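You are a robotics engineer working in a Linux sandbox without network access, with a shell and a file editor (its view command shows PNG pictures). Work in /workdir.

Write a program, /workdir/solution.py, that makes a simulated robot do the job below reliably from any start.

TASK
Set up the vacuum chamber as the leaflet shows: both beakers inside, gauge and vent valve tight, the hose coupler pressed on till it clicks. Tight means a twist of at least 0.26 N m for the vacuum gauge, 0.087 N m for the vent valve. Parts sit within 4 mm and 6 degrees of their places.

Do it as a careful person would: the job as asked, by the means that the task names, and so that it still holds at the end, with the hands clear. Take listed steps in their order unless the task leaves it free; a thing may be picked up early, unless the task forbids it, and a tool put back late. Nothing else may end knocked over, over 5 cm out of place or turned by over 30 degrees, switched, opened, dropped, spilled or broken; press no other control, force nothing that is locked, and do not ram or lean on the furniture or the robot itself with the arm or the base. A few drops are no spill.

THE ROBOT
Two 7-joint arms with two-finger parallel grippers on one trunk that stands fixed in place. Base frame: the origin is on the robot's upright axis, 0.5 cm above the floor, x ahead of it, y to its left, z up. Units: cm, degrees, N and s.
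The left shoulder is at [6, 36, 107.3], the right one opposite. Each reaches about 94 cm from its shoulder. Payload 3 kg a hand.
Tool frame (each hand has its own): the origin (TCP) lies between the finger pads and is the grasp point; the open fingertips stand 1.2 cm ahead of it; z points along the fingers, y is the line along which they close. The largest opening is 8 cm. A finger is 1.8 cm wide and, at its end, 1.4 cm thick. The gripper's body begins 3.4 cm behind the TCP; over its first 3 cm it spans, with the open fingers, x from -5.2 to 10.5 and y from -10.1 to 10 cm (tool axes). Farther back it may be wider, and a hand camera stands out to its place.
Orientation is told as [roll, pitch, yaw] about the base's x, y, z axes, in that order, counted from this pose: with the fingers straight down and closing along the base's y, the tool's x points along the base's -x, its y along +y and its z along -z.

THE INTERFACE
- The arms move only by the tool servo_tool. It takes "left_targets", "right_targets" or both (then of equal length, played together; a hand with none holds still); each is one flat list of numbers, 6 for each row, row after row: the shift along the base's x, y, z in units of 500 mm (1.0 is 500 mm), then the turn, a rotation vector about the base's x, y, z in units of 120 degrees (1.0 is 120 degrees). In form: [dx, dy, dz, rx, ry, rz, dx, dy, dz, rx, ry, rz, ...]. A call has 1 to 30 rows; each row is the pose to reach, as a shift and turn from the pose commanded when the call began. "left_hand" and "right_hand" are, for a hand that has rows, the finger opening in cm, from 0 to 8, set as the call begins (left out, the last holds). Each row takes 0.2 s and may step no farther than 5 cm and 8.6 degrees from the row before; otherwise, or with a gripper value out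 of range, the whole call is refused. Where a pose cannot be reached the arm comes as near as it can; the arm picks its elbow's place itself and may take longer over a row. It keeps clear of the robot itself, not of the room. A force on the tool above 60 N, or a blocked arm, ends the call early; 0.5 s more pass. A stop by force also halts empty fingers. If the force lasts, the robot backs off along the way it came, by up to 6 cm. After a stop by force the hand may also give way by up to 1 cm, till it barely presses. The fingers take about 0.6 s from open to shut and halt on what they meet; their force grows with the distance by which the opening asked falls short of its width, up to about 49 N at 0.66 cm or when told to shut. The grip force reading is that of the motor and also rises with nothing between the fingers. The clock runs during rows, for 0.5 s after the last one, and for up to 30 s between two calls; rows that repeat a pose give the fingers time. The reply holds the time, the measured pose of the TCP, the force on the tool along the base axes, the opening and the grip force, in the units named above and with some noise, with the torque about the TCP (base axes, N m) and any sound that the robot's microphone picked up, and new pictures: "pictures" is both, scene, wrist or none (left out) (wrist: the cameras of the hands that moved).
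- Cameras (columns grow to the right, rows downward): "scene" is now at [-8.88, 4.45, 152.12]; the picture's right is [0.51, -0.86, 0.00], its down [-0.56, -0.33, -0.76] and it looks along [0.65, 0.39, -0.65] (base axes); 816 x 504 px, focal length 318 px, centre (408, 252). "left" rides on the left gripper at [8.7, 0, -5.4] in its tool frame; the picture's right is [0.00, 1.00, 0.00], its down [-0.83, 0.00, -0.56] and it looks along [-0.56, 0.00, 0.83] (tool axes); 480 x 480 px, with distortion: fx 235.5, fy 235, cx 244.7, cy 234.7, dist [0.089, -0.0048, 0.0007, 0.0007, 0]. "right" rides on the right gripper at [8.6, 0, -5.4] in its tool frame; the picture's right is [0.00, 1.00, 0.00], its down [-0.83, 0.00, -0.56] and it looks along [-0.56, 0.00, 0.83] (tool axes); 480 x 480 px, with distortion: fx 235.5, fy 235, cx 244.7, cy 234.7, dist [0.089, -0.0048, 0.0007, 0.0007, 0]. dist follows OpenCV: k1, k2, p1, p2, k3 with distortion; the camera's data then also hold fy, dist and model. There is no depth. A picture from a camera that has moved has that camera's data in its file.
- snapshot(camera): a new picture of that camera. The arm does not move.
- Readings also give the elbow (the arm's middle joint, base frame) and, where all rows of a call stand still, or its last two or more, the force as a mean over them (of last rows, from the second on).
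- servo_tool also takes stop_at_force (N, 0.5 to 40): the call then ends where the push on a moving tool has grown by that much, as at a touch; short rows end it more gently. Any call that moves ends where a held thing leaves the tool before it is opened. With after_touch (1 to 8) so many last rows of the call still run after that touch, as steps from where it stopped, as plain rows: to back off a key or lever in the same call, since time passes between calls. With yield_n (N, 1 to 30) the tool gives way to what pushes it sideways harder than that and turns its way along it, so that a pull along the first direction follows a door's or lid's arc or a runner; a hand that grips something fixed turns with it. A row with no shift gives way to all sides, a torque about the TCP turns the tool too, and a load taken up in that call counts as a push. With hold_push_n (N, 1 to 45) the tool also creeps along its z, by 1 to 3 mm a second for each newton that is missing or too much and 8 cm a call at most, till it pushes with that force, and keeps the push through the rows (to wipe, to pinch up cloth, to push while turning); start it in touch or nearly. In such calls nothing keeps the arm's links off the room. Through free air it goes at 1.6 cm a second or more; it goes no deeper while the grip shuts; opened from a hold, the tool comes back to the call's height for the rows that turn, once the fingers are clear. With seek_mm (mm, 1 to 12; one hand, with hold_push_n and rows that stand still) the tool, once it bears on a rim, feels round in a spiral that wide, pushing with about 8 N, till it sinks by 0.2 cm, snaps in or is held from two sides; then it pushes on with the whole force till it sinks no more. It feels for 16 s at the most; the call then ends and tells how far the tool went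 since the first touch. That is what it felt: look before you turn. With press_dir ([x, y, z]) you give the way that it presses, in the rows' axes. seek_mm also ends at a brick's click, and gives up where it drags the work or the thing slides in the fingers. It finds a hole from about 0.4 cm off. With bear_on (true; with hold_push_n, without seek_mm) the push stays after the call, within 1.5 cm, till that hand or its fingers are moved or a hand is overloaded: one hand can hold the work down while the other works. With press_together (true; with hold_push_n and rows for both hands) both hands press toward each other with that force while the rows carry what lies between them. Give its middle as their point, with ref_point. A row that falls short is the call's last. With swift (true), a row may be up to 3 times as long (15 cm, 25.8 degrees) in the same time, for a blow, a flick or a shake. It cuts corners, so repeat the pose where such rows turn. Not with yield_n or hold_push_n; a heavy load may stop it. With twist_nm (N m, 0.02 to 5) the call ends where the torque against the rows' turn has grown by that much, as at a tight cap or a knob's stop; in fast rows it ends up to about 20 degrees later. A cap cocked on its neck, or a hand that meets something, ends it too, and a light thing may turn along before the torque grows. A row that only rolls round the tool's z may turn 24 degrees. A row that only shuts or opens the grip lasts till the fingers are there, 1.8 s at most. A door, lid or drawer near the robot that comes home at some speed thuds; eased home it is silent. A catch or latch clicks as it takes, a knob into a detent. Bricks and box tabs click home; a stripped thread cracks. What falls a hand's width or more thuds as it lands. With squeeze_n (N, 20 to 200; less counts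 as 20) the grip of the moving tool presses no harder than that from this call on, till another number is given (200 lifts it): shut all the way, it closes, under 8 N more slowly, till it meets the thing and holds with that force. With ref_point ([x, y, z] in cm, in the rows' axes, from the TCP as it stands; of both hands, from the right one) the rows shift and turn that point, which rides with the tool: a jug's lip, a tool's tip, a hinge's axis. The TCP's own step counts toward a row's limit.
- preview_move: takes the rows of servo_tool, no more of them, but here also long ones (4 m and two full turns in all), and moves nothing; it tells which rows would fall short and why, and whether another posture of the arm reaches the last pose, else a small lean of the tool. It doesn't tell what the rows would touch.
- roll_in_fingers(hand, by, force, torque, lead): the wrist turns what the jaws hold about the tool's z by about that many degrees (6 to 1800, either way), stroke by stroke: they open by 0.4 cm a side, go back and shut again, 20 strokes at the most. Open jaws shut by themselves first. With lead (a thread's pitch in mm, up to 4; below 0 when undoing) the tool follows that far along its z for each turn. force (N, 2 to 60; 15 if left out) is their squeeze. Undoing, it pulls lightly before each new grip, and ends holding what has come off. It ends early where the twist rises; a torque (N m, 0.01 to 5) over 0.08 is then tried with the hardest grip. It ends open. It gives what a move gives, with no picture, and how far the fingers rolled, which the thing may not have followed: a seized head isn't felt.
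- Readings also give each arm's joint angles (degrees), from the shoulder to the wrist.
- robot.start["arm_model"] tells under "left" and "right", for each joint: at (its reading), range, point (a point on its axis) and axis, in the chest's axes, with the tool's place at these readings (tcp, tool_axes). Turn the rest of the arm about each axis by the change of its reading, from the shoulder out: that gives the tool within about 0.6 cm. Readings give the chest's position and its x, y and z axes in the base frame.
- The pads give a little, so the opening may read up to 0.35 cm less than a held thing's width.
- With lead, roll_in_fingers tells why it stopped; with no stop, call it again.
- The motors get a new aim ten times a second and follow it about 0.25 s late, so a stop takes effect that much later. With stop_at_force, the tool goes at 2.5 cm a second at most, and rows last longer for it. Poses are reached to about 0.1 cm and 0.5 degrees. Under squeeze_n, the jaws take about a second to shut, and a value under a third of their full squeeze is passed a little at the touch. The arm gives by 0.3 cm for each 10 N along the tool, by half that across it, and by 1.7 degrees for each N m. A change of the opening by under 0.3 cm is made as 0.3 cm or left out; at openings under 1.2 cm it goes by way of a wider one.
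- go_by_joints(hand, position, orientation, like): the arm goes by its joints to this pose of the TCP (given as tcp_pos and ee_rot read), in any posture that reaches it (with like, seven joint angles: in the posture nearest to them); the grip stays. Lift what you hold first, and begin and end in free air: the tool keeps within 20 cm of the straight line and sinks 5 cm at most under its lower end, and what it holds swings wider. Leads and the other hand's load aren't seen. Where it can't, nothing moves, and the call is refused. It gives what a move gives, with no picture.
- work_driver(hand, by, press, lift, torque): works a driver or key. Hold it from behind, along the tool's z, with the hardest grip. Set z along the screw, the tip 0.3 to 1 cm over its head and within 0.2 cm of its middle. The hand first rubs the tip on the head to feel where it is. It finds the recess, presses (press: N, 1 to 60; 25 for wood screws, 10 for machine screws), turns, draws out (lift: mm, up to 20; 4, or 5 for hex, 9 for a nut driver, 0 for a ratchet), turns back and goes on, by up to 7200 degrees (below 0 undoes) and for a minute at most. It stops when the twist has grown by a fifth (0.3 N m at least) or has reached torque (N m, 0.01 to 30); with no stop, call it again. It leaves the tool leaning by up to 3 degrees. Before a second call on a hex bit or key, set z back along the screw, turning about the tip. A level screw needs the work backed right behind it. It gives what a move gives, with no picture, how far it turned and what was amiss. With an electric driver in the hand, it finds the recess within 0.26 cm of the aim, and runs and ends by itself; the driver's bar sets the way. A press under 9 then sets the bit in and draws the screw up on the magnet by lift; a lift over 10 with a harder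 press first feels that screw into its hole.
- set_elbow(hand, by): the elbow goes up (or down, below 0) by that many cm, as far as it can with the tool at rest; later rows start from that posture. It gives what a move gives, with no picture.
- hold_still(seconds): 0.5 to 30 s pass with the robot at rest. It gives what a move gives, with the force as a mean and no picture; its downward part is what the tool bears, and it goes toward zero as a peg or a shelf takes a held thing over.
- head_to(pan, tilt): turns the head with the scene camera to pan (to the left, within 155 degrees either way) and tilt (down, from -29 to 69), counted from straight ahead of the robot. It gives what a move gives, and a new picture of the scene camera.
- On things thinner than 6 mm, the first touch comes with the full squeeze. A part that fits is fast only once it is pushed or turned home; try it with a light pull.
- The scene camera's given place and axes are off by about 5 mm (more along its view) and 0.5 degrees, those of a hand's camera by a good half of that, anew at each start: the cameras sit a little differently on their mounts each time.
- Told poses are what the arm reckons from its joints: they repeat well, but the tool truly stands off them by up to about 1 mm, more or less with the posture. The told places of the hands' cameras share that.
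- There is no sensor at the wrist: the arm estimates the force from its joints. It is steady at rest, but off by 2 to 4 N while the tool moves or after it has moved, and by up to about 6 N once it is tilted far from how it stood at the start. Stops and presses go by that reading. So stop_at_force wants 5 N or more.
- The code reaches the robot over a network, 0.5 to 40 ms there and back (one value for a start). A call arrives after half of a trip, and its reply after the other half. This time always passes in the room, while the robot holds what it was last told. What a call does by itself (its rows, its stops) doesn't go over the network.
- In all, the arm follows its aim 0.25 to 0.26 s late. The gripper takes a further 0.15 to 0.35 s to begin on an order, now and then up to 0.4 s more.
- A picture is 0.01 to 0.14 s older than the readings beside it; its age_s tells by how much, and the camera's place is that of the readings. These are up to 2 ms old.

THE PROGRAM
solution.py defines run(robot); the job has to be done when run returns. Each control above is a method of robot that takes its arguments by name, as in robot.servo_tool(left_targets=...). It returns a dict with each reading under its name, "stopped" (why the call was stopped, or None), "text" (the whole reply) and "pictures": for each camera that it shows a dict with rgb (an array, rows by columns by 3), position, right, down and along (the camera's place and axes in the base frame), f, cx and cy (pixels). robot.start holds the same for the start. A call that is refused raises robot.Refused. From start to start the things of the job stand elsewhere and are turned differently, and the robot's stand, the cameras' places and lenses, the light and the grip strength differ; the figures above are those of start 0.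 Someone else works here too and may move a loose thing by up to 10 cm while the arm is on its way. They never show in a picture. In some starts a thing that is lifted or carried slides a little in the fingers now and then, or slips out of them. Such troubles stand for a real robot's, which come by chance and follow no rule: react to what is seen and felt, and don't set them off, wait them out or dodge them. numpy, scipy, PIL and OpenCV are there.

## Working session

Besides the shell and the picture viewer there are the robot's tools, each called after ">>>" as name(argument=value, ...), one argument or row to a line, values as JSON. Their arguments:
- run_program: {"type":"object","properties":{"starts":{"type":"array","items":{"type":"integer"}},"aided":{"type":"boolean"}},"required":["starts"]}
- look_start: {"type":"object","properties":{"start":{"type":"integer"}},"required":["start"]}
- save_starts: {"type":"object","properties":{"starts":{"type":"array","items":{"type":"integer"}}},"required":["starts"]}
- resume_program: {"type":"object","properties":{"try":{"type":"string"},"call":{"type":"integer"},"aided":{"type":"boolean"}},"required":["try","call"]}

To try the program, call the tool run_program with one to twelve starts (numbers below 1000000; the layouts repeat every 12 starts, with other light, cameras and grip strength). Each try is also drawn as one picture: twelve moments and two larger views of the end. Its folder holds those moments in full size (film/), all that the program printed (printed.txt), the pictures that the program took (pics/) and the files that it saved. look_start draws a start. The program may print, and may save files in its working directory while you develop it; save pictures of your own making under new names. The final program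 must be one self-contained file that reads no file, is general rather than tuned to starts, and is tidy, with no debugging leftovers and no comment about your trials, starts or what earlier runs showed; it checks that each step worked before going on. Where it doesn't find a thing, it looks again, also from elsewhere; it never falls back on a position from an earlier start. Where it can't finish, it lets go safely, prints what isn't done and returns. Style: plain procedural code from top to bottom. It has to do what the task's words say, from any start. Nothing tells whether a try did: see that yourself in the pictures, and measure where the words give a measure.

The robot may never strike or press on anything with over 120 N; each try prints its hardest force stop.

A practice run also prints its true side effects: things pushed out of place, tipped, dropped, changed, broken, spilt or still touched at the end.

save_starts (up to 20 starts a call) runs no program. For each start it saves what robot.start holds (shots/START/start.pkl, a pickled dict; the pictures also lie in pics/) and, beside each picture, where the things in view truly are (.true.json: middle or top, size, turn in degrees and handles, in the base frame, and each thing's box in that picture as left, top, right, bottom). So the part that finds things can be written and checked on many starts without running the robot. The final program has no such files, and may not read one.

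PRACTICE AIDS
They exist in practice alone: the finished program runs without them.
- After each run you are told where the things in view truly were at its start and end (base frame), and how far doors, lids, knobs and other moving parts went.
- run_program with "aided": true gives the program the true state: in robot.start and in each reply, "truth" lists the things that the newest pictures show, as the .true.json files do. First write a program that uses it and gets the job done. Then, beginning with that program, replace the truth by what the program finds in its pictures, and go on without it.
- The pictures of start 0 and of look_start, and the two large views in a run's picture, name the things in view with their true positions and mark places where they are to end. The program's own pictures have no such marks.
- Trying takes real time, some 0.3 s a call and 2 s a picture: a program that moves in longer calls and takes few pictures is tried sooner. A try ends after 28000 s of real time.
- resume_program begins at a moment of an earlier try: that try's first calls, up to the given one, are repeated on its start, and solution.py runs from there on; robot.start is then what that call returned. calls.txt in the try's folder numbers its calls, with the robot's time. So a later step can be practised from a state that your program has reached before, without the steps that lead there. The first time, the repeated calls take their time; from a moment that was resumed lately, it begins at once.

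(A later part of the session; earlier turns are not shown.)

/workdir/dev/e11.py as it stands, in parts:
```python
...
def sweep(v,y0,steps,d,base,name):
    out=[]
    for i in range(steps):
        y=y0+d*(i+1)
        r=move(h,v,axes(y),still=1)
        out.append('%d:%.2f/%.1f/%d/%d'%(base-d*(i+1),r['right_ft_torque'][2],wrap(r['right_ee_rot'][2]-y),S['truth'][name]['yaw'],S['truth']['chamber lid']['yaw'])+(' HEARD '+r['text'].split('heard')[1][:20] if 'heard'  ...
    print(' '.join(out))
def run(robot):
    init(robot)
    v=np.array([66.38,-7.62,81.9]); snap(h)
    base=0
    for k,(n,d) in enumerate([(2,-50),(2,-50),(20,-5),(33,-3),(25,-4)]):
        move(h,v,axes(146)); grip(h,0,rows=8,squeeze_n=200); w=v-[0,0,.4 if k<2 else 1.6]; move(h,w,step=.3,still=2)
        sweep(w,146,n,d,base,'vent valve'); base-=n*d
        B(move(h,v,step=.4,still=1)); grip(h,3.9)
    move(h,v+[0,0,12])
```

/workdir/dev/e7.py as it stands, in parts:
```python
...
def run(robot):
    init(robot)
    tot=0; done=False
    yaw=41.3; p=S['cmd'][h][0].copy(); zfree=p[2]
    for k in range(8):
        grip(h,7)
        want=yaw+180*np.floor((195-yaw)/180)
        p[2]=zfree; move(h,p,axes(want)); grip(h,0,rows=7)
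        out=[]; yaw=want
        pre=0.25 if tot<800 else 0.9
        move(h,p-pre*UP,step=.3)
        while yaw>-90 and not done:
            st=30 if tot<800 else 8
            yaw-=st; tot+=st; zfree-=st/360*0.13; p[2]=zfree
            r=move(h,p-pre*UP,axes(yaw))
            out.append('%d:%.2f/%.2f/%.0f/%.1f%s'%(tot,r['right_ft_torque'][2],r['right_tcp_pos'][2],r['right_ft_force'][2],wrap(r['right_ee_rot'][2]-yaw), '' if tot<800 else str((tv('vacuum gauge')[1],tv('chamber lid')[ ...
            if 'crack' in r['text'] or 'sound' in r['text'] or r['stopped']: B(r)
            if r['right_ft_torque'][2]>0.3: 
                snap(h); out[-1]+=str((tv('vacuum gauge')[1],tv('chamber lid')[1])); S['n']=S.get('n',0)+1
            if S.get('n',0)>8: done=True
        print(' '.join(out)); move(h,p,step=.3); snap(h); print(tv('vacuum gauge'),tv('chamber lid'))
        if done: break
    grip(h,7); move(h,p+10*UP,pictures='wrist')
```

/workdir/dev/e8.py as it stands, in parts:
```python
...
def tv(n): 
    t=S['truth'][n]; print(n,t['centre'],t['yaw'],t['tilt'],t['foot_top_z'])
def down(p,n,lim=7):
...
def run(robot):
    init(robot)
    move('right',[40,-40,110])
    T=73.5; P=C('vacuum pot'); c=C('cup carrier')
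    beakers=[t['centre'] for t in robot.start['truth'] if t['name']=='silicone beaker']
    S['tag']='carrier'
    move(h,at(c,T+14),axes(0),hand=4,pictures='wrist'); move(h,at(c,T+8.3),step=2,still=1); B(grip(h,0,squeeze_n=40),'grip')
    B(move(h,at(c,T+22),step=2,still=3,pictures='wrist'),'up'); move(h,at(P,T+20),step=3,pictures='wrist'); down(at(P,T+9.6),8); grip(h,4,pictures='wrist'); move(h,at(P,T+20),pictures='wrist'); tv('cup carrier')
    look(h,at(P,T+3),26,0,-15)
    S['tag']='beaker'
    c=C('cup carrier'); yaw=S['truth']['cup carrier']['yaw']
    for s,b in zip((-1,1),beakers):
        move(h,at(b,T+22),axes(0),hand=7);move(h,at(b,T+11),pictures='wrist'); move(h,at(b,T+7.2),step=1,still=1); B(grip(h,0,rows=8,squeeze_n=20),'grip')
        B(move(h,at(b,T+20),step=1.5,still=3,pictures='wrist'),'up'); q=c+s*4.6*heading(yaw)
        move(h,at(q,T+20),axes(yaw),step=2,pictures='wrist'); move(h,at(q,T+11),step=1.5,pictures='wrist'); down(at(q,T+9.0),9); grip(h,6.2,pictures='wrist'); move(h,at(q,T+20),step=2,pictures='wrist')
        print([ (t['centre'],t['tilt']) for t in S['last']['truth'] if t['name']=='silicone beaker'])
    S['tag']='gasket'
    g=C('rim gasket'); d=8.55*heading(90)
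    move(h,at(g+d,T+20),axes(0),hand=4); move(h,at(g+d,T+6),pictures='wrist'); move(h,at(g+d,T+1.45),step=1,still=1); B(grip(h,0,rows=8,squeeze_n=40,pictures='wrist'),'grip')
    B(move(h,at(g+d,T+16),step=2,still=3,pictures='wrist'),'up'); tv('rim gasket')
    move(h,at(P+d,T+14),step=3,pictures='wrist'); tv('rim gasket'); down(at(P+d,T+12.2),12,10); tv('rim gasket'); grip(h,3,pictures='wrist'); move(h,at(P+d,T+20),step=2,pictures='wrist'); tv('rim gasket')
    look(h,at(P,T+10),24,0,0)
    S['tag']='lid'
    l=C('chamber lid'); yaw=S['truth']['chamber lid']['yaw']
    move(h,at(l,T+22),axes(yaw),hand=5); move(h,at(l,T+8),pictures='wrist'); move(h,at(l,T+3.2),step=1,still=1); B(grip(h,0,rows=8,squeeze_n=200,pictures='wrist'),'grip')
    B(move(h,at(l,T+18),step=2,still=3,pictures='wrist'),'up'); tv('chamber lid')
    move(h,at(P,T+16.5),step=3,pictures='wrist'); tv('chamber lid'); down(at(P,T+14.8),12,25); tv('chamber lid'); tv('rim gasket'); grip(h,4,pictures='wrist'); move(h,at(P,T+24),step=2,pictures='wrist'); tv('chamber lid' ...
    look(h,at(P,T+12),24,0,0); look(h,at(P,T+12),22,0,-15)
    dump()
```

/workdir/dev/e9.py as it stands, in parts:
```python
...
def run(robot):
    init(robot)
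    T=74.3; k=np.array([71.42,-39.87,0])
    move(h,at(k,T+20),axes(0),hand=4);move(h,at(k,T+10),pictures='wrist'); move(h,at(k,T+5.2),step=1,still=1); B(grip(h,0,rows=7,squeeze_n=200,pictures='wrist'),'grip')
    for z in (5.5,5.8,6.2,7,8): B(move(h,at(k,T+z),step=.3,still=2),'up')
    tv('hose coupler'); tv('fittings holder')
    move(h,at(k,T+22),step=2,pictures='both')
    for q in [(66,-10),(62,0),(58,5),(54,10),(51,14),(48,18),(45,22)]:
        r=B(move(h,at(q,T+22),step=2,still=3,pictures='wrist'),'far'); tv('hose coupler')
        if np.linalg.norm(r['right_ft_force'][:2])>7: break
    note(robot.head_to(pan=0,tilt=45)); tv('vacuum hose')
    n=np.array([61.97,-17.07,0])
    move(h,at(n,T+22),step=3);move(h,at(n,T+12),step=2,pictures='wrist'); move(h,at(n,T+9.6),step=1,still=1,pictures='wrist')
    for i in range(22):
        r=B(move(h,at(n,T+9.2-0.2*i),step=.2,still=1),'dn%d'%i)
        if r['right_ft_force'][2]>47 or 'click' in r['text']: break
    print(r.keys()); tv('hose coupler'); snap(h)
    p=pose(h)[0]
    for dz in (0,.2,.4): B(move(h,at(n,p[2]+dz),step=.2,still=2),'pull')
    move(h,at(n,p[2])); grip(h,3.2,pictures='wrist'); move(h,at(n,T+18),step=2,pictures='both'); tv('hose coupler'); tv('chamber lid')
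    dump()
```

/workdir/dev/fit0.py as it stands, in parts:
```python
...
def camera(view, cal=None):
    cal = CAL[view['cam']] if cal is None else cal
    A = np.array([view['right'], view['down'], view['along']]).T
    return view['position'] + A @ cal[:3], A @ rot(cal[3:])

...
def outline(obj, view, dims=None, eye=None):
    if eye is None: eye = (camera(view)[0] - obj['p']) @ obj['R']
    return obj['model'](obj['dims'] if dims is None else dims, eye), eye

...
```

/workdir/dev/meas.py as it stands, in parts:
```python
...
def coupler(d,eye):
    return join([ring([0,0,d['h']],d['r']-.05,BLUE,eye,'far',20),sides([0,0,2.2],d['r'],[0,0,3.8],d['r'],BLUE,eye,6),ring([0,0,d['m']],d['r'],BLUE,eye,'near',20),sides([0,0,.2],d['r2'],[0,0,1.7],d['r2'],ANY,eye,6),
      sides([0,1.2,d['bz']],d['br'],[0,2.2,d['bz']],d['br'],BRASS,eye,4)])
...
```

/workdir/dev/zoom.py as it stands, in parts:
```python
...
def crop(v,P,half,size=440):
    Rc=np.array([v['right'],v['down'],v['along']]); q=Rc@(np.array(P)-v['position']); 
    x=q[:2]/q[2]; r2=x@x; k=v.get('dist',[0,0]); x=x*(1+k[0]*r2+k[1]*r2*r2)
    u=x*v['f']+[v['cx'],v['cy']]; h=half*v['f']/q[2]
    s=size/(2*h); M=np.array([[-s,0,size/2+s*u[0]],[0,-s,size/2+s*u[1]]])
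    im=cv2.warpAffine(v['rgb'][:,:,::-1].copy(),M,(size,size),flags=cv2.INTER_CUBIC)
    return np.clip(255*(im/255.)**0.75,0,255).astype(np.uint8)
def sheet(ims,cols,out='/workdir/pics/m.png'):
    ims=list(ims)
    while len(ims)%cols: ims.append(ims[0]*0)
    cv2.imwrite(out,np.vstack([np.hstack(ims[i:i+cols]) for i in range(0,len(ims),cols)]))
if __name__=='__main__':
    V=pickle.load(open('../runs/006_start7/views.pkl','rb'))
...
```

```bash
mkdir -p /workdir/dev/sol; cd /workdir/dev/sol
cat > a_head.py <<'EOF'
"""Sets up the vacuum chamber in the leaflet's order: carrier, beakers, gasket, lid, gauge, valve, coupler.

Parts are found in the hand cameras' pictures by their colours and measured by fitting their outlines.
Lengths are in cm, angles in degrees; a pose is a position p and a rotation matrix R in the base frame.
"""
import cv2
import numpy as np
from scipy.spatial import cKDTree
from scipy.spatial.transform import Rotation

X, Y, Z = np.eye(3)
LEVEL = np.eye(3)
HANDS = ('left', 'right')
SIDE = {'left': 1, 'right': -1}

# What is known of the robot and the room; run() fills it.
world = {}


class Unfinished(Exception):
    """A step of the job could not be done."""


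# ---------------------------------------------------------------- geometry

def rot(vector):
    return Rotation.from_rotvec(vector, degrees=True).as_matrix()


def rotvec(R):
    return Rotation.from_matrix(R).as_rotvec(degrees=True)


def length(vectors):
    return np.linalg.norm(vectors, axis=-1)


def heading(angle):
    return np.array([np.cos(np.radians(angle)), np.sin(np.radians(angle)), 0.0])


def bearing(vector):
    return np.degrees(np.arctan2(vector[1], vector[0]))


def wrap(angle, period=360.0):
    return (angle + period / 2) % period - period / 2


def tilt(axis):
    return np.degrees(np.arccos(np.clip(axis[2], -1, 1)))


def apart(a, b):
    """Distance as seen from above."""
    return length((a - b)[..., :2])


def circle(centre, radius, count, frame=LEVEL):
    angles = (np.arange(count) + 0.5) * 2 * np.pi / count
    return np.asarray(centre, float) + radius * np.stack([np.cos(angles), np.sin(angles)], 1) @ frame[:, :2].T


EOF
cat > b_shapes.py <<'EOF'
# ---------------------------------------------------------------- shapes of the parts
# A part's frame has its origin at the foot and z along its axis. An outline is a tuple of arrays with
# a row for each edge point: place, direction of the edge, direction into the part, the colour that
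# grows in that direction, and whether the eye can see the point.

LIGHT = np.array([0.58, 0.58, 0.58])
RED = np.array([0.82, -0.41, -0.41])
GREEN = np.array([-0.5, 0.8, -0.3])
BLUE = np.array([-0.6, -0.17, 0.78])
BRASS = np.array([0.7, 0.1, -0.7])
ANY = np.zeros(3)
ABOUT_Y = np.array([Z, X, Y]).T

POT_RIM, POT_FLOOR, SOCKET, SOCKET_FLOOR = 10.5, 0.5, 4.6, 0.5
GASKET_SKIRT, BAR_TOP, PORT_SPACING, NIPPLE_FOOT = 1.0, 3.8, 6.0, 4.2


def join(*outlines):
    return tuple(np.concatenate(column) for column in zip(*outlines))


def only(outline, keep):
    return outline[:4] + (outline[4] & keep,)


def line(a, b, inward, colour, count, seen=True):
    a, b = np.asarray(a, float), np.asarray(b, float)
    ones = np.ones((count, 1))
    points = a + (np.arange(count)[:, None] + 0.5) / count * (b - a)
    return points, ones * (b - a) / length(b - a), ones * inward, ones * colour, np.full(count, bool(seen))


def ring(centre, radius, colour, count, frame=LEVEL):
    out = circle(np.zeros(3), 1, count, frame)
    return (centre + radius * out, np.cross(frame[:, 2], out), -out, np.tile(colour, (count, 1)),
            np.ones(count, bool))


def facing(outline, eye):
    """For each point of a ring, how much its outer wall is turned to the eye."""
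    sight = eye - outline[0]
    return -np.sum(outline[2] * sight, 1) / length(sight)


def half(outline, eye, near):
    """The near (1) or far (-1) half of a ring."""
    return only(outline, near * facing(outline, eye) > 0.08)


def rim(centre, radius, end, colour, count, eye, frame=LEVEL):
    """The silhouette of a cylinder's upper (1) or lower (-1) end."""
    edge = ring(centre, radius, colour, count, frame)
    wall, face = facing(edge, eye), end * (eye - centre) @ frame[:, 2]
    return edge[0], edge[1], edge[2] - end * frame[:, 2], edge[3], (wall * face < 0) & (np.abs(wall) > 0.08)


def flanks(a, radius_a, b, radius_b, colour, count, eye):
    """The two straight sides of a cone's silhouette."""
    a, b = np.asarray(a, float), np.asarray(b, float)
    axis = (b - a) / length(b - a)
    height = (eye - a) @ axis
    toward = eye - a - height * axis
    cos = (radius_a + (radius_b - radius_a) * height / length(b - a)) / length(toward)
    seen, cos, toward = abs(cos) < 0.9, np.clip(cos, -0.9, 0.9), toward / length(toward)
    outs = [cos * toward + side * np.sqrt(1 - cos ** 2) * np.cross(axis, toward) for side in (-1, 1)]
    return join(*[line(a + radius_a * out, b + radius_b * out, -out, colour, count, seen) for out in outs])


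def behind(outline, eye, centre, radius, top):
    """Which points an upright pillar hides."""
    points, sight = outline[0], eye - outline[0]
    exit_at = np.clip((top - points[:, 2]) / np.maximum(sight[:, 2], 1e-6), 0, 1)
    nearest = np.sum((centre - points)[:, :2] * sight[:, :2], 1) / np.maximum(length(sight[:, :2]) ** 2, 1e-6)
    return apart(points + np.clip(nearest, 0, exit_at)[:, None] * sight, centre) < radius


def pot_outline(eye):
    return join(ring(POT_RIM * Z, 8.6, LIGHT, 48), ring(POT_RIM * Z, 8.25, -LIGHT, 48),
                flanks(Z, 8.55, 9 * Z, 8.55, ANY, 8, eye))


def carrier_outline(eye):
    plate = join(rim(0.45 * Z, 7.95, 1, LIGHT, 40, eye), rim(0 * Z, 7.95, -1, LIGHT, 40, eye),
                 *[ring(side * SOCKET * X + 1.6 * Z, radius, colour, 24)
                   for side in (-1, 1) for radius, colour in ((2.22, -LIGHT), (2.63, LIGHT))])
    return join(only(plate, ~behind(plate, eye, 0 * Z, 1.2, 9)), ring(9 * Z, 0.9, ANY, 12),
                flanks(7.4 * Z, 0.9, 8.8 * Z, 0.9, ANY, 3, eye), flanks(3 * Z, 0.7, 6.5 * Z, 0.7, ANY, 4, eye))


def beaker_outline(eye):
    return join(rim(8 * Z, 2.6, 1, LIGHT, 28, eye), rim(0 * Z, 2.03, -1, BLUE, 20, eye),
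                flanks(0.5 * Z, 2.07, 7.5 * Z, 2.56, ANY, 10, eye),
                only(half(ring(4.45 * Z, 2.35, -BLUE, 20), eye, 1), eye[2] > 6))


def gasket_outline(eye):
    return join(rim(1.6 * Z, 9.3, 1, RED, 48, eye), rim(0 * Z, 9.3, -1, RED, 48, eye),
                half(ring(1.6 * Z, 7.8, -RED, 48), eye, 1), half(ring(Z, 7.8, -RED, 48), eye, -1))


def lid_outline(eye):
    top, nipple = BAR_TOP * Z, PORT_SPACING * X
    bar = join(*[line(top + s * 1.2 * Y - 7.5 * X, top + s * 1.2 * Y + 7.5 * X, -s * Y, LIGHT, 20) for s in (-1, 1)],
               *[line(top + s * 7.5 * X - 1.2 * Y, top + s * 7.5 * X + 1.2 * Y, -s * X, LIGHT, 5) for s in (-1, 1)],
               ring(top, 0.7, -LIGHT, 14), ring(top - nipple, 0.52, -LIGHT, 14))
    return join(only(bar, ~behind(bar, eye, nipple, 0.95, 6.1)), rim(nipple + 6 * Z, 0.44, 1, BRASS, 10, eye),
                flanks(nipple + 4.6 * Z, 0.5, nipple + 5.8 * Z, 0.5, BRASS, 4, eye),
                rim(1.6 * Z, 9.6, 1, ANY, 24, eye), rim(0.6 * Z, 9.6, -1, ANY, 24, eye))


def holder_outline(eye):
    sides = [line(s * 2.4 * Y + 2 * Z * (s * eye[1] < 2.4) - 8.2 * X, s * 2.4 * Y + 2 * Z * (s * eye[1] < 2.4) + 8.2 * X,
                  -s * Y, BRASS, 16) for s in (-1, 1)]
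    ends = [line(s * 8.2 * X + 2 * Z * (s * eye[0] < 8.2) - 2.4 * Y, s * 8.2 * X + 2 * Z * (s * eye[0] < 8.2) + 2.4 * Y,
                 -s * X, BRASS, 6) for s in (-1, 1)]
    return join(*sides, *ends, ring(2 * Z - 5.9 * X, 0.72, -LIGHT, 12), ring(2 * Z + 1.2 * X, 0.55, -LIGHT, 12))


def coupler_outline(eye):
    return join(rim(4 * Z, 1.0, 1, BLUE, 20, eye), half(ring(2.05 * Z, 1.05, BLUE, 20), eye, 1),
                flanks(2.2 * Z, 1.05, 3.8 * Z, 1.05, BLUE, 5, eye), flanks(0.2 * Z, 1.05, 1.8 * Z, 1.05, ANY, 5, eye),
                flanks(3.07 * Z + 1.2 * Y, 0.42, 3.07 * Z + 2.1 * Y, 0.42, BRASS, 4, eye))


def stem_outline(thread, hexagon, eye):
    return join(rim(0 * Z, thread - 0.08, -1, BRASS, 14, eye), flanks(0.2 * Z, thread, 0.8 * Z, thread, BRASS, 3, eye),
                flanks(1.1 * Z, hexagon, 2.2 * Z, hexagon, BRASS, 4, eye))


def gauge_outline(eye):
    middle = 4.8 * Z
    case = join(*[rim(middle + s * 1.1 * Y, 2.5, s, -LIGHT, 36, eye, ABOUT_Y) for s in (-1, 1)],
                flanks(middle - 1.1 * Y, 2.5, middle + 1.1 * Y, 2.5, -LIGHT, 4, eye))
    stem = stem_outline(0.6, 0.85, eye)
    return join(only(case, (np.abs(case[0][:, 0]) > 1.2) | (case[0][:, 2] > 4.8)), only(stem, tilt(eye / length(eye)) > 30))


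def valve_outline(eye):
    stem = stem_outline(0.42, 0.75, eye)
    return join(rim(3.2 * Z, 1.5, -1, GREEN, 24, eye), rim(4.8 * Z, 1.38, 1, GREEN, 24, eye),
                flanks(3.4 * Z, 1.5, 4.5 * Z, 1.5, GREEN, 5, eye), only(stem, ~behind(stem, eye, 0 * Z, 1.6, 0) | (tilt(eye / length(eye)) > 35)))


def steps(start, stop, spacing=1.2):
    return np.linspace(start, stop, int(np.ceil(abs(stop - start) / spacing)) + 1)


def drum(radius, low, high, bore=0.0, centre=0 * Z, frame=LEVEL):
    """Points on the wall and the upper end of a cylinder."""
    rings = [(radius, z) for z in steps(low, high)] + [(r, high) for r in steps(bore, radius)[:-1]]
    return np.concatenate([circle(centre + z * frame[:, 2], r, int(5.3 * r) + 4, frame) for r, z in rings])


def block(half_length, half_width, top):
    return np.array([(x, y, z) for x in steps(-half_length, half_length) for y in steps(-half_width, half_width)
                     for z in (top - 1.2, top)])


def stroke(a, b):
    return np.linspace(a, b, 16)


def lying(height, rise=0.0):
    """A rest with the part's axis along x and its y upward."""
    return rot(-rise * Y) @ np.array([Y, Z, X]).T, height


STANDING = (LEVEL, 0.0)

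# outline: see above; body: points on its surface; rests: how it can sit on the table, as (R, height of the origin);
# paint: patches that stand out from their surroundings, as (points, radius, colour).
SHAPES = {
    'gasket': dict(outline=gasket_outline, rests=[STANDING], body=[drum(9.3, 0, 1.6, 7.8)],
                   paint=[(circle(1.5 * Z, 8.55, 60), 0.6, RED)]),
    'carrier': dict(outline=carrier_outline, rests=[STANDING],
                    body=[drum(7.95, 0, 0.45), drum(0.9, 1, 9)] + [drum(2.63, 1.6, 1.6, 2.3, s * SOCKET * X) for s in (-1, 1)],
                    paint=[([0.5 * Z], 7.7, LIGHT), (np.concatenate([circle(s * SOCKET * X + 1.6 * Z, 2.42, 30) for s in (-1, 1)]), 0.2, LIGHT)]),
    'pot': dict(outline=pot_outline, rests=[STANDING], body=[drum(8.5, 0, POT_RIM, 8.5)],
                paint=[(circle(POT_RIM * Z, 8.42, 160), 0.2, LIGHT)]),
    'holder': dict(outline=holder_outline, rests=[STANDING], body=[block(8.2, 2.4, 2), drum(0.5, 2, 3.6, 0, 6.8 * X)],
                   paint=[(stroke(2 * Z - 6 * X, 2 * Z + 6 * X), 2.2, BRASS)]),
    'lid': dict(outline=lid_outline, rests=[STANDING],
                body=[block(7.5, 1.2, BAR_TOP), drum(0.6, 4, 6, 0, PORT_SPACING * X)], clear=[drum(9.6, 0, 1.6)],
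                paint=[(stroke(BAR_TOP * Z - 6.4 * X, BAR_TOP * Z + 6.4 * X), 1.1, LIGHT), ([PORT_SPACING * X + 5 * Z], 0.6, BRASS)]),
    'beaker': dict(outline=beaker_outline, rests=[STANDING, lying(2.03, 4.1)], body=[drum(2.2, 0, 3.5, 2.2), drum(2.6, 4.5, 8, 2.6)],
                   paint=[([2.3 * Z], 1.9, BLUE), ([6.5 * Z], 2.3, LIGHT)]),
    'coupler': dict(outline=coupler_outline, rests=[(LEVEL, 2.0)], body=[drum(1.05, 0, 4), drum(0.45, 1, 4, 0, 3.07 * Z, ABOUT_Y)],
                    paint=[([3.3 * Z], 0.9, BLUE), ([3.07 * Z + 1.7 * Y], 0.4, BRASS)]),
    'gauge': dict(outline=gauge_outline, rests=[lying(1.1)],
                  body=[drum(0.8, 0, 2.3), drum(2.5, -1.1, 1.1, 0, 4.8 * Z, ABOUT_Y), drum(2.5, 1.1, -1.1, 0, 4.8 * Z, ABOUT_Y)],
                  paint=[([4.8 * Z + 0.8 * Y], 2.3, RED - GREEN - 0.3 * LIGHT), (stroke(0.5 * Z, 1.7 * Z), 0.6, BRASS)]),
    'valve': dict(outline=valve_outline, rests=[lying(1.5)], body=[drum(0.7, 0, 3), drum(1.5, 3.2, 4.8)],
                  paint=[([4 * Z], 1.1, GREEN), (stroke(0.6 * Z, 2 * Z), 0.55, BRASS)]),
}


def body(part, see_through=True):
    shape = SHAPES[part['kind']]
    points = np.concatenate(shape['body'] + (shape.get('clear', []) if see_through else []))
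    return part['p'] + world['scale'] * points @ part['R'].T


EOF
cat > c_vision.py <<'EOF'
# ---------------------------------------------------------------- measuring in pictures

ON_SUPPORT = np.array([1, 1, 0.02, 0.2, 0.2, 15])
ANY_HEIGHT = np.array([1, 1, 1, 0.2, 0.2, 15])
ANY_POSE = np.array([1, 1, 1, 6, 6, 15])
CELL = 0.33
TABLE_AREA = np.array([[42, -72], [102, 90]])


def camera(view):
    """A picture's eye and axes, corrected for how the camera sits on its mount."""
    error = world['mount'][view['hand']]
    axes = np.array([view['right'], view['down'], view['along']]).T
    return view['position'] + axes @ error[:3], axes @ rot(error[3:])


def project(view, points):
    eye, axes = camera(view)
    local = (points - eye) @ axes
    depth = np.maximum(local[..., 2], 0.01)
    x, y = np.clip(local[..., 0] / depth, -2, 2), np.clip(local[..., 1] / depth, -2, 2)
    k1, k2, p1, p2 = view.get('dist', np.zeros(4))[:4]
    r2 = x * x + y * y
    gain = 1 + r2 * (k1 + k2 * r2)
    u = x * gain + 2 * p1 * x * y + p2 * (r2 + 2 * x * x)
    v = y * gain + 2 * p2 * x * y + p1 * (r2 + 2 * y * y)
    return np.stack([u * view['f'] + view['cx'], v * view.get('fy', view['f']) + view['cy']], -1)


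def make_view(picture, hand, p, R, gap):
    """A picture together with the mask of its pixels that the gripper leaves free."""
    view = dict(picture, hand=hand, image=cv2.GaussianBlur(picture['rgb'].astype(np.float32), (0, 0), 0.6))
    free = np.pad(np.ones(np.subtract(picture['rgb'].shape[:2], 2), np.uint8), 1)
    sections = [(1.0, (-0.1, 1.0), 1.2), (1.05, (-0.1, 1.6), -1.0), (1.25, (0.2, 2.9), -3.6)]
    solids = [[(x, side * (gap / 2 + y), z) for width, across, z in sections[i:i + 2] for x in (-width, width) for y in across]
              for side in (-1, 1) for i in (0, 1)]
    solids.append([(x, y, -3.3) for x in (-3, 3) for y in (-8, 0, 8)])
    for corners in solids:
        pixels = np.round(project(view, p + np.array(corners) @ R.T)).astype(np.int32)
        cv2.fillConvexPoly(free, cv2.convexHull(pixels), 0)
    view['free'] = cv2.erode(free, np.ones((7, 7), np.uint8))
    return view


def in_sight(view, pixels):
    columns, rows = np.moveaxis(np.clip(np.round(pixels), 0, np.subtract(view['free'].shape[::-1], 1)).astype(int), -1, 0)
    return view['free'][rows, columns] > 0


def outline_in(view, part):
    """A part's outline in the base frame, as the picture should show it."""
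    eye = (camera(view)[0] - part['p']) @ part['R'] / world['scale']
    points, along, inward, colour, seen = SHAPES[part['kind']]['outline'](eye)
    R = part['R'].T
    return part['p'] + world['scale'] * points @ R, along @ R, inward @ R, colour, seen


def unhidden(view, part, others):
    """Which points of a part's outline no other part covers."""
    points = outline_in(view, part)[0]
    sight = camera(view)[0] - points
    sight /= length(sight)[:, None]
    clear = np.ones(len(points), bool)
    for other in others:
        if apart(other['p'], part['p']) < 28:
            offsets = body(other, see_through=False)[None] - points[:, None]
            ahead = np.einsum('ijk,ik->ij', offsets, sight)
            clear &= ~np.any((ahead > 1.3) & (length(offsets) ** 2 - ahead ** 2 < 0.7 ** 2), 1)
    return clear


def find_edges(view, part, clear, reach):
    """Seeks the picture's edges within `reach` pixels across the outline.

    Gives the points, their pixel shift per cm of movement, the shifts that are wanted and their weights.
    """
    points, along, inward, colour, seen = outline_in(view, part)
    nudged = project(view, points + 0.01 * np.stack(np.broadcast_arrays(0 * points, along, inward, X, Y, Z)))
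    pixels, moved = nudged[0], (nudged[1:] - nudged[0]) / 0.01
    use = seen & clear & in_sight(view, pixels) & (length(moved[0]) > 0.5)
    if use.sum() < 5:
        return None
    points, colour, pixels, moved = points[use], colour[use], pixels[use], moved[:, use]
    tangent = moved[0] / length(moved[0])[:, None]
    normal = tangent[:, ::-1] * [1, -1]
    normal *= np.where(np.sum(normal * moved[1], 1) < 0, -1, 1)[:, None]
    offsets = np.arange(-reach - 1, reach + 1.01, 0.5)
    profile = 0
    for aside in (-1.2, 0, 1.2):
        grid = (pixels[:, None] + offsets[:, None] * normal[:, None] + aside * tangent[:, None]).astype(np.float32)
        profile = profile + cv2.remap(view['image'], grid[..., 0], grid[..., 1], cv2.INTER_CUBIC,
                                      borderMode=cv2.BORDER_REPLICATE) / 3
    slope = profile[:, 2:] - profile[:, :-2]
    slope = np.where(colour.any(1)[:, None], np.sum(slope * colour[:, None], 2), length(slope))
    before, peak, after, offsets = slope[:, :-2], slope[:, 1:-1], slope[:, 2:], offsets[2:-2]
    merit = np.where((peak >= before) & (peak > after), peak, 0) * np.exp(-(offsets / reach) ** 2)
    best = np.arange(len(points)), np.argmax(merit, 1)
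    bend = np.minimum(before[best] - 2 * peak[best] + after[best], -1e-6)
    weight = np.clip((peak[best] - 2) / 10, 0, 1) * (merit[best] > 0)
    shift = np.where(weight > 0, offsets[best[1]] + 0.25 * (before[best] - after[best]) / bend, 0)
    return points, np.sum(moved[2:] * normal, 2).T, shift, weight


def fit(parts, views, slack=ON_SUPPORT, reaches=(6, 4, 3, 2), frame=LEVEL, calibrate=False):
    """Moves the parts till their outlines lie on the pictures' edges.

    slack tells how far they may shift along and turn about the axes of `frame`. With calibrate, the cameras'
    mounts and the parts' scale are fitted too. Each part is given `match`, the share of its outline that was found.
    """
    shared = np.array([0.3, 0.3, 0.3, 0.4, 0.4, 0.4] * 2 + [0.03]) * (1 if calibrate else 1e-6)
    prior = np.concatenate([slack] * len(parts) + [shared]) ** -2.0
    first = 6 * len(parts)
    pairs = [(i, view, unhidden(view, part, [o for name, o in world['parts'].items() if name != part['name']]))
             for i, part in enumerate(parts) for view in views]
    total = np.zeros(len(prior))
    for reach in reaches:
        rows = []
        for i, view, clear in pairs:
            edges = find_edges(view, parts[i], clear, reach)
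            if edges is None:
                continue
            points, gain, shift, weight = edges
            eye, axes = camera(view)
            arm, mount = points - parts[i]['p'], first + 6 * HANDS.index(view['hand'])
            jacobian = np.zeros((len(points), len(prior)))
            jacobian[:, 6 * i:6 * i + 6] = np.hstack([gain @ frame, np.radians(np.cross(arm, gain)) @ frame])
            jacobian[:, mount:mount + 6] = -np.hstack([gain @ axes, np.radians(np.cross(points - eye, gain)) @ axes])
            jacobian[:, -1] = np.sum(arm * gain, 1)
            rows.append((jacobian, shift, weight, np.full(len(points), i)))
        if not rows:
            for part in parts:
                part['match'] = 0.0
            return
        jacobian, shift, weight, owner = join(*rows)
        step = np.zeros(len(prior))
        for softness in (0.6, 0.4, 0.25, 0.25):
            trust = weight / (1 + ((shift - jacobian @ step) / (softness * reach)) ** 2) ** 2
            step = np.linalg.solve(jacobian.T @ (jacobian * trust[:, None]) + np.diag(prior),
                                   jacobian.T @ (trust * shift) - prior * total)
        total += step
        for part, change in zip(parts, step[:first].reshape(-1, 6)):
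            part['p'], part['R'] = part['p'] + frame @ change[:3], rot(frame @ change[3:]) @ part['R']
        for hand, change in zip(HANDS, step[first:-1].reshape(2, 6)):
            world['mount'][hand] += change
        world['scale'] *= 1 + step[-1]
    found = (np.abs(shift - jacobian @ step) < 1) * np.minimum(1, 3 * weight)
    for i, part in enumerate(parts):
        part['match'] = found[owner == i].sum() / (np.sum(owner == i) + 6)


# ---------------------------------------------------------------- finding parts

def plan_view(views, area, height):
    """The colours of the level at `height` as a map, merged from the pictures; rows run along x."""
    x, y = np.meshgrid(*[np.arange(low, high, CELL) for low, high in area.T], indexing='ij')
    points = np.stack([x, y, np.full(x.shape, height)], -1)
    colours, weights = np.zeros(points.shape), np.full(x.shape, 1e-6)
    for view in views:
        pixels = project(view, points).astype(np.float32)
        seen = in_sight(view, pixels)
        if seen.any():
            colour = np.log(10 + cv2.remap(view['image'], pixels[..., 0], pixels[..., 1], cv2.INTER_LINEAR))
            sight = camera(view)[0] - points
            weight = seen * (sight[..., 2] / length(sight)) ** 5
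            colours += weight[..., None] * (colour - world['cast'][view['hand']])
            weights += weight
    return (colours / weights[..., None]).astype(np.float32), points, weights > 0.02


def patch_kernel(points, radius):
    """Weighs a patch of a map against a band around it."""
    span = int((length(points[:, :2]).max() + radius + 1.6) / CELL)
    cells = np.stack(np.mgrid[-span:span + 1, -span:span + 1], -1) * CELL
    outside = cKDTree(points[:, :2]).query(cells)[0] - radius
    patch, band = outside < 0, (outside > 0.25) & (outside < min(0.6 + radius, 1.5))
    return (patch / patch.sum() - band / band.sum()).astype(np.float32)


def likely_poses(kind, rest, views, area, floor, maps, count=3):
    """The poses within `area` in which the part's paint agrees best with the pictures."""
    R0, height = rest
    yaws = [0] if rest is STANDING and kind in ('gasket', 'pot', 'beaker') else np.arange(0, 360, 15)
    scores = []
    for yaw in yaws:
        score = 1.0
        for points, radius, colour in SHAPES[kind]['paint']:
            points = world['scale'] * np.array(points) @ (rot(yaw * Z) @ R0).T
            level = round(2 * (floor + height + points[:, 2].mean())) / 2
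            if level not in maps:
                maps[level] = plan_view(views, area, level)
            colours, places, seen = maps[level]
            contrast = cv2.filter2D(colours @ colour.astype(np.float32), -1, patch_kernel(points, radius))
            score = score * np.maximum(contrast, 0) * seen
        scores.append(score)
    best, turn = np.max(scores, 0), np.argmax(scores, 0)
    poses = []
    for _ in range(count):
        cell = np.unravel_index(np.argmax(best), best.shape)
        if best[cell] > 0:
            poses.append((np.append(places[cell][:2], floor + height), rot(yaws[turn[cell]] * Z) @ R0))
        best[apart(places, places[cell]) < 3] = 0
    return poses


def best_views(views, p, count=4):
    views = [view for view in views if in_sight(view, project(view, p))]
    return sorted(views, key=lambda view: length(view['position'] - p) + apart(view['position'], p))[:count]


EOF
cd ..; cat > t1.py <<'EOF'
import pickle,sys,time,numpy as np
src=''.join(open('sol/'+f).read() for f in ('a_head.py','b_shapes.py','c_vision.py'))
exec(src)
np.set_printoptions(precision=2,suppress=True,linewidth=200)
NAMES={'vacuum pot':'pot','cup carrier':'carrier','silicone beaker':'beaker','rim gasket':'gasket','chamber lid':'lid','vacuum gauge':'gauge','vent valve':'valve','hose coupler':'coupler','fittings holder':'holder'}
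STARTS=[24,25,26,27,28,29,30,43,32,33,34,35]
def load(s,run='013'):
    V=pickle.load(open(f'../runs/{run}_start{s}/views.pkl','rb'))
    world.update(mount={h:np.zeros(6) for h in HANDS},scale=1.0,parts={},cast={})
    views=[make_view(v,v['cam'],v['tcp'],v['tool'],v['gap']) for v in V[4:]]
    truth={}
    for v in V:
        for t in v['truth'] or []:
            if t['name'] in NAMES: truth[(NAMES[t['name']],tuple(np.round(np.array(t['centre'])/3)))]=t
    tr=[]
    for (k,_),t in truth.items():
        if not any(k==k2 and length(np.array(t['centre'])-t2['centre'])<1 for k2,t2 in tr): tr.append((k,t))
    return views,tr
def tpose(k,t):
    c=np.array(t['centre'],float)
    if k=='gauge': R=rot((t['yaw']+90+180)*Z)@lying(0)[0]; return c-3.65*R[:,2],R
    if k=='valve': R=rot((t['yaw']+180)*Z)@lying(0)[0]; return c-2.4*R[:,2],R
    R=rot(t['yaw']*Z); p=np.array([c[0],c[1],t['foot_top_z'][0]])
    if k=='coupler': p=p-0.5*R[:,1]
    return p,R
if __name__=='__main__':
    ims=[]
    for s in STARTS:
        views,tr=load(s); T=[t for k,t in tr if k=='pot'][0]['foot_top_z'][0]
        for h in HANDS:
            world['cast'][h]=np.zeros(3)
            col,pl,seen=plan_view([v for v in views if v['hand']==h],np.array([[55,-30],[90,50]]),T)
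            world['cast'][h]=np.median(col[seen],0)
        print(s,np.exp(world['cast']['left'])-10,np.exp(world['cast']['right'])-10)
        col,pl,seen=plan_view(views,np.array([[42,-72],[118,90]]),T+1)
        im=np.clip(1.5*(np.exp(col+world['cast']['left'])-10),0,255)*seen[...,None]
        im=np.ascontiguousarray(im[::-1,::-1,::-1].astype(np.uint8)); cv2.putText(im,str(s),(3,14),0,.5,(0,255,255)); ims.append(im)
    cv2.imwrite('../pics/m.png',np.vstack([np.hstack(ims[i:i+3]) for i in range(0,12,3)]))
EOF
time python3 t1.py
```

```text
24 [61.44 74.4  74.49] [64.68 72.7  72.68]
25 [55.36 71.56 81.95] [59.8  76.27 80.2 ]
26 [55.32 73.22 65.91] [48.53 62.69 55.86]
27 [61.18 70.46 70.6 ] [57.57 73.73 71.1 ]
28 [53.56 58.04 58.31] [57.95 71.44 63.44]
29 [50.03 74.12 70.27] [47.07 62.19 64.29]
30 [58.25 75.18 66.11] [57.82 78.4  72.37]
43 [48.48 55.37 49.71] [43.97 58.12 54.06]
32 [57.75 71.16 74.22] [43.4  58.5  67.01]
33 [58.66 73.67 66.87] [48.69 59.61 53.06]
34 [62.79 85.04 83.89] [59.16 74.49 78.78]
35 [72.93 86.27 76.05] [63.17 76.54 71.96]
real	0m3.816s
user	0m3.405s
sys	0m0.411s
```

View /workdir/pics/m.png

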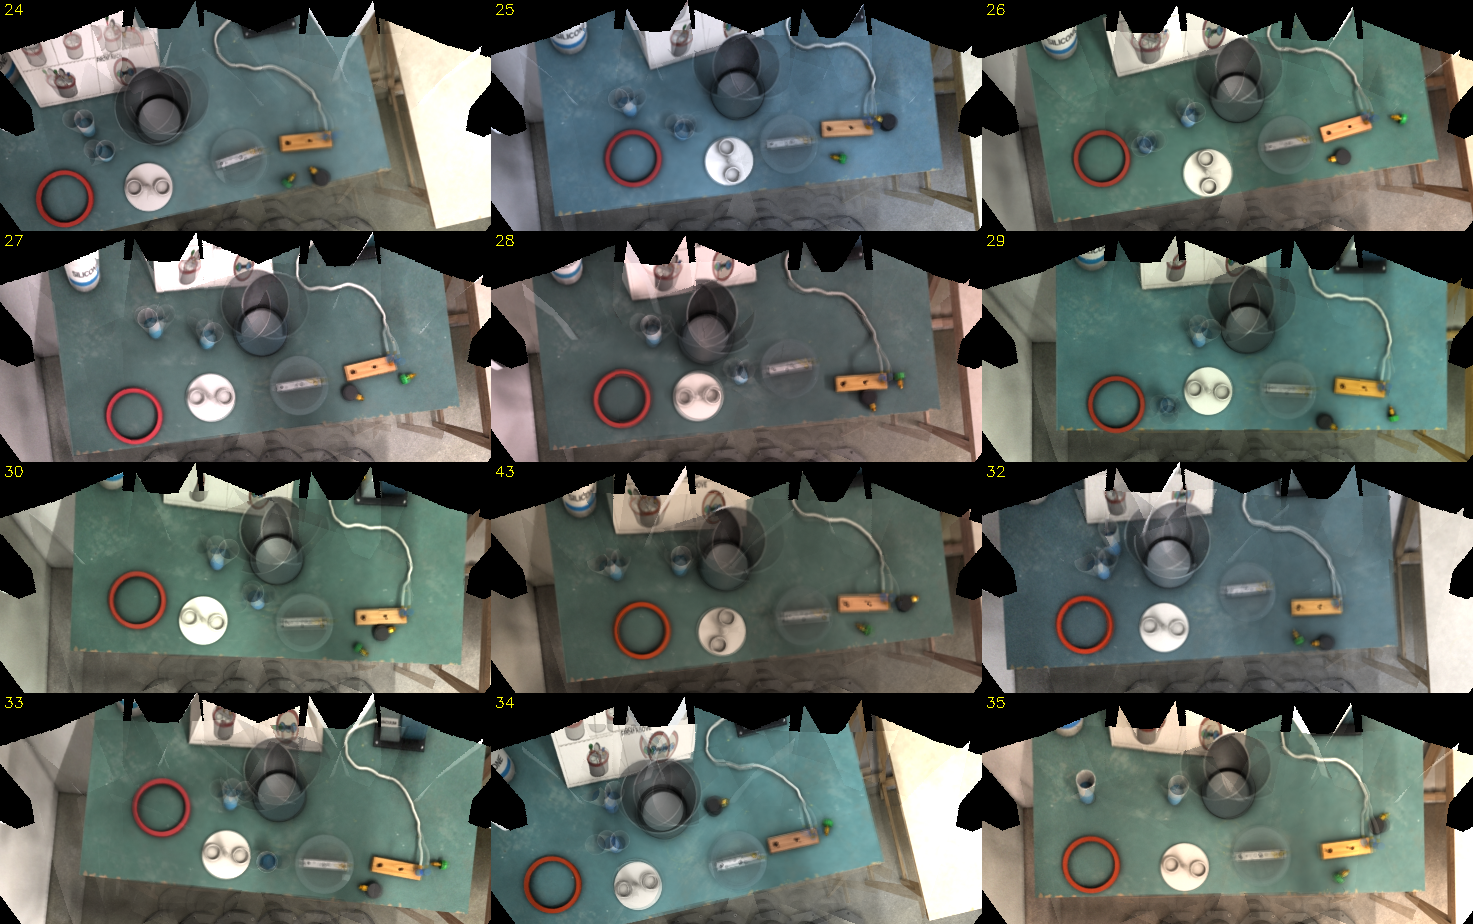

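```bash
cd /workdir/dev; cat > t2.py <<'EOF'
from t1 import *
ims=[]
for s,i in [(24,3),(33,3),(28,0),(34,10),(27,9)]:
    views,tr=load(s); v=views[i]
    im=v['rgb'][:,:,::-1].copy(); e=cv2.Canny(v['free']*255,50,100)>0; im[e]=(0,0,255); ims.append(im[220:])
V=pickle.load(open('../runs/011_start0/views.pkl','rb'))
n=0
for v in V:
    if v['cam']!='scene' and v['gap']<6 and n<4 and all(abs(v['gap']-g)>.6 for g in world.setdefault('g',[])):
        world['g'].append(v['gap']); n+=1
        w=make_view(v,v['cam'],v['tcp'],v['tool'],v['gap']); im=v['rgb'][:,:,::-1].copy(); e=cv2.Canny(w['free']*255,50,100)>0; im[e]=(0,0,255); ims.append(im[220:])
while len(ims)%3: ims.append(ims[0]*0)
cv2.imwrite('../pics/m.png',np.vstack([np.hstack(ims[i:i+3]) for i in range(0,len(ims),3)]))
EOF
python3 t2.py
```

```text
(no output)
```

View /workdir/pics/m.png

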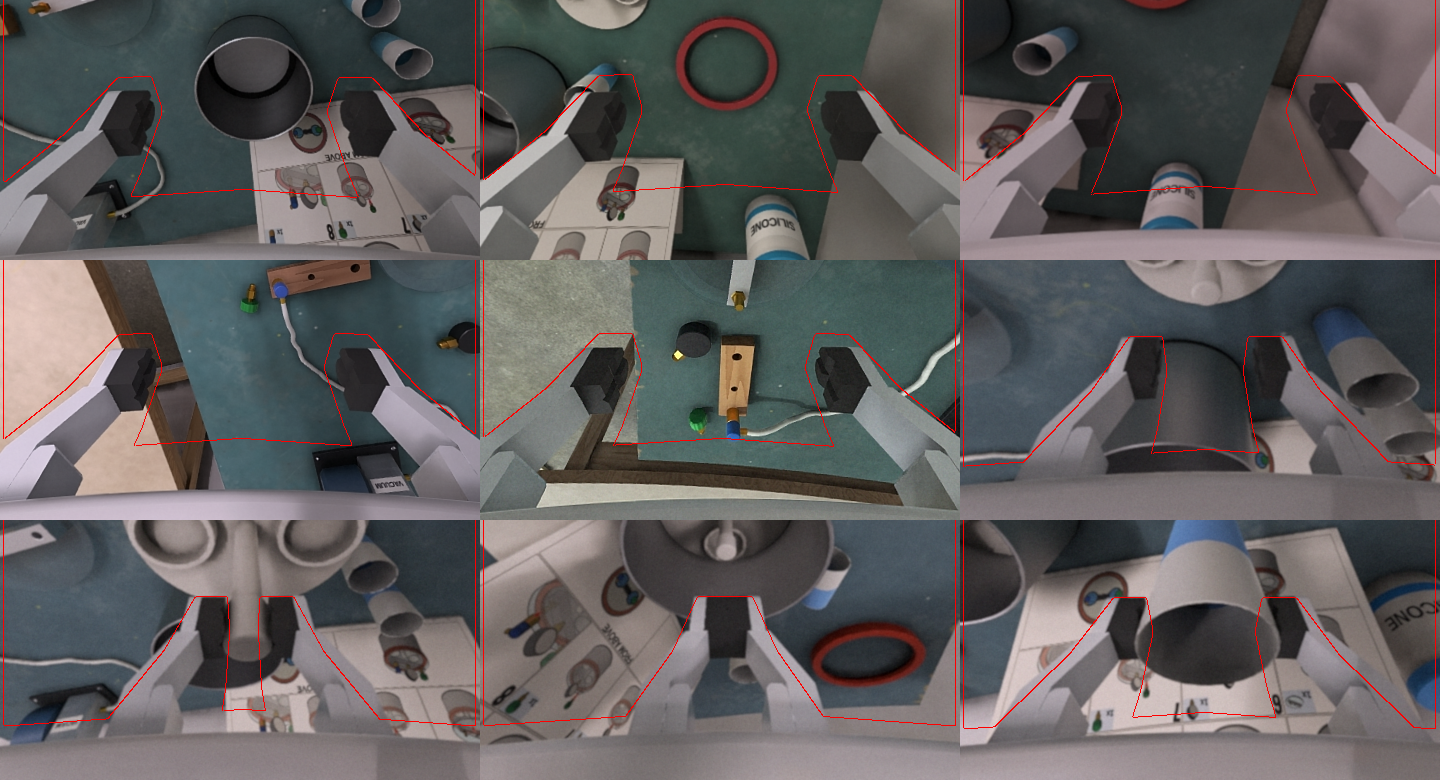

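```bash
cd /workdir/dev; python3 - <<'EOF'
s=open('sol/c_vision.py').read()
s=s.replace("[(1.0, (-0.1, 1.0), 1.2), (1.05, (-0.1, 1.6), -1.0), (1.25, (0.2, 2.9), -3.6)]","[(1.0, (-0.1, 1.1), 1.2), (1.1, (-0.1, 1.9), -1.0), (1.4, (0.3, 3.5), -3.6)]")
s=s.replace("for x in (-3, 3) for y in (-8, 0, 8)","for x in (-9, 2.5) for y in (-8, 0, 8)")
open('sol/c_vision.py','w').write(s)
EOF
cat > t3.py <<'EOF'
from t1 import *
for s in STARTS:
    views,tr=load(s); T=[t for k,t in tr if k=='pot'][0]['foot_top_z'][0]
    for h in HANDS:
        world['cast'][h]=np.zeros(3)
        col,pl,seen=plan_view([v for v in views if v['hand']==h],np.array([[55,-30],[90,50]]),T)
        world['cast'][h]=np.median(col[seen],0)
    maps={}; t0=time.time(); out=[]
    for kind in SHAPES:
        poses=likely_poses(kind,SHAPES[kind]['rests'][0],views,TABLE_AREA,T,maps,4)
        res=[]
        for p,R in poses:
            part=dict(name=kind,kind=kind,p=p,R=R)
            c=body(part).mean(0)
            fit([part],best_views(views,c),ANY_HEIGHT*[1,1,.3,1,1,1])
            errs=[(length(part['p']-tpose(k,t)[0]),np.degrees(np.arccos(np.clip(part['R'][:,2]@tpose(k,t)[1][:,2],-1,1))) if k in('gauge','valve') else abs(wrap(bearing(part['R'][:,0])-t['yaw'],180 if k=='carrier' else 360))*(k in('carrier','lid','holder','coupler'))) for k,t in tr if k==kind]
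            e,a=min(errs)
            res.append(('*%d(%.1f,%d)'%(100*part['match'],e,a)) if e<1.5 else '%d'%(100*part['match']))
        out.append(kind[:3]+' '+' '.join(res))
    print(s,'%.0fs'%(time.time()-t0),' | '.join(out))
EOF
python3 t3.py
```

```text
24 4s gas *89(0.3,0) 6 10 5 | car *69(0.1,0) 10 11 9 | pot *60(0.1,0) 6 10 12 | hol *37(0.3,179) 33 33 15 | lid *60(0.1,0) 14 28 15 | bea 16 12 22 9 | cou *53(0.5,1) 27 18 13 | gau 22 28 21 38 | val *38(0.6,1) 14 10 16
25 4s gas *73(0.4,0) 5 3 5 | car *64(0.3,0) 17 13 12 | pot *38(0.4,0) 20 20 16 | hol *54(0.3,179) 49 27 9 | lid *71(0.2,0) 20 34 11 | bea 26 11 25 25 | cou *70(0.3,0) 9 31 6 | gau *60(0.4,3) 21 28 28 | val *71(0.1,1) 16 13 19
26 3s gas *72(0.2,0) 8 3 5 | car *87(0.1,0) 19 8 11 | pot *83(0.3,0) 5 18 7 | hol *61(0.4,179) 40 60 32 | lid *74(0.4,0) 24 18 6 | bea 29 14 24 17 | cou *79(0.3,2) 18 19 14 | gau *64(0.4,0) 24 22 24 | val *60(0.2,0) 13 15 14
27 3s gas *65(0.4,0) 7 2 3 | car *46(0.3,0) 19 25 17 | pot *48(0.2,0) 20 28 22 | hol *48(0.3,179) 52 41 16 | lid *59(0.1,0) 22 27 33 | bea 11 34 35 20 | cou *67(0.5,5) 14 9 18 | gau 27 25 23 21 | val *69(0.7,0) 17 14 13
28 3s gas *70(0.6,0) 6 8 4 | car 11 16 *23(0.4,83) 18 | pot *36(0.6,0) 6 9 19 | hol *31(1.1,179) 32 32 28 | lid *50(0.5,0) 26 26 25 | bea *21(1.2,0) 13 9 16 | cou *62(0.5,0) 29 26 12 | gau 22 22 18 15 | val *51(0.6,1) 18 15 13
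29 4s gas *80(0.1,0) 9 4 2 | car *42(0.6,5) 14 23 40 | pot *64(0.3,0) 5 21 8 | hol 15 45 23 35 | lid 18 *52(0.6,0) 13 9 | bea 19 13 13 11 | cou *68(0.3,0) 22 13 10 | gau 22 27 31 28 | val *55(0.4,3) 15 14 13
30 4s gas *79(0.2,0) 8 9 3 | car *85(0.3,0) 19 20 23 | pot *68(0.3,0) 20 14 12 | hol *26(1.2,179) 26 44 14 | lid *64(0.4,0) 34 25 20 | bea *19(1.4,0) 22 16 17 | cou *72(0.3,2) 16 19 20 | gau 28 29 27 22 | val *51(0.3,0) 14 14 16
43 3s gas *52(0.4,0) 3 4 5 | car *36(0.5,0) 13 10 16 | pot *43(0.5,0) 4 16 13 | hol *33(1.1,179) 9 7 9 | lid *53(0.9,0) 8 10 19 | bea 30 32 16 8 | cou *33(0.5,119) 9 17 6 | gau 18 21 21 19 | val *22(0.3,4) 12 13 12
32 3s gas *63(0.6,0) 4 5 4 | car 23 *33(0.4,7) 20 28 | pot *49(0.3,0) 9 23 12 | hol *27(0.4,179) 34 25 14 | lid *49(0.7,0) 19 27 19 | bea *55(0.5,0) *28(0.7,0) 26 31 | cou *35(0.7,45) 15 16 14 | gau 34 35 37 36 | val *50(0.5,2) 20 13 16
33 4s gas *56(0.2,0) 9 5 4 | car *62(0.4,0) 20 26 21 | pot *57(0.2,0) 10 27 11 | hol *54(0.3,179) 37 54 27 | lid *80(0.5,0) 21 19 33 | bea 9 19 15 28 | cou *89(0.4,3) 27 32 19 | gau 26 16 21 21 | val *56(0.2,0) 15 16 15
34 3s gas *80(0.5,0) 8 5 4 | car *56(0.7,0) 22 10 15 | pot *51(0.9,0) 13 1 32 | hol *33(0.1,178) 11 19 31 | lid *32(0.5,2) 18 15 15 | bea 12 14 *37(1.1,0) 30 | cou *73(0.3,3) 28 13 11 | gau 23 23 24 22 | val *51(0.2,0) 11 15 13
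35 3s gas *84(0.1,0) 5 8 4 | car *90(0.1,0) 5 22 4 | pot *62(0.3,0) 15 7 2 | hol *26(0.5,177) 32 24 14 | lid *31(0.6,0) 20 11 14 | bea 15 12 17 20 | cou *54(0.6,0) 16 13 11 | gau 29 36 44 38 | val *54(0.7,0) 18 12 18
```

```bash
cd /workdir/dev; cat > t4.py <<'EOF'
from t1 import *
from zoom import crop,sheet
ims=[]
for s in STARTS:
    views,tr=load(s)
    for kind,half_ in (('beaker',6),('gauge',5)):
        t=[t for k,t in tr if k==kind][0]
        c=np.array(t['centre'])
        for v in best_views(views,c,3)[:3]+[None]*3:
            if len(ims)%3==0 and v is None and len(ims)>0 and cnt==3: break
            cnt=(len(ims)%3)+1
            ims.append(crop(v,c,half_,118) if v else np.zeros((118,118,3),np.uint8))
            if cnt==3: break
sheet(ims,12)
EOF
python3 t4.py
```

```text
(no output)
```

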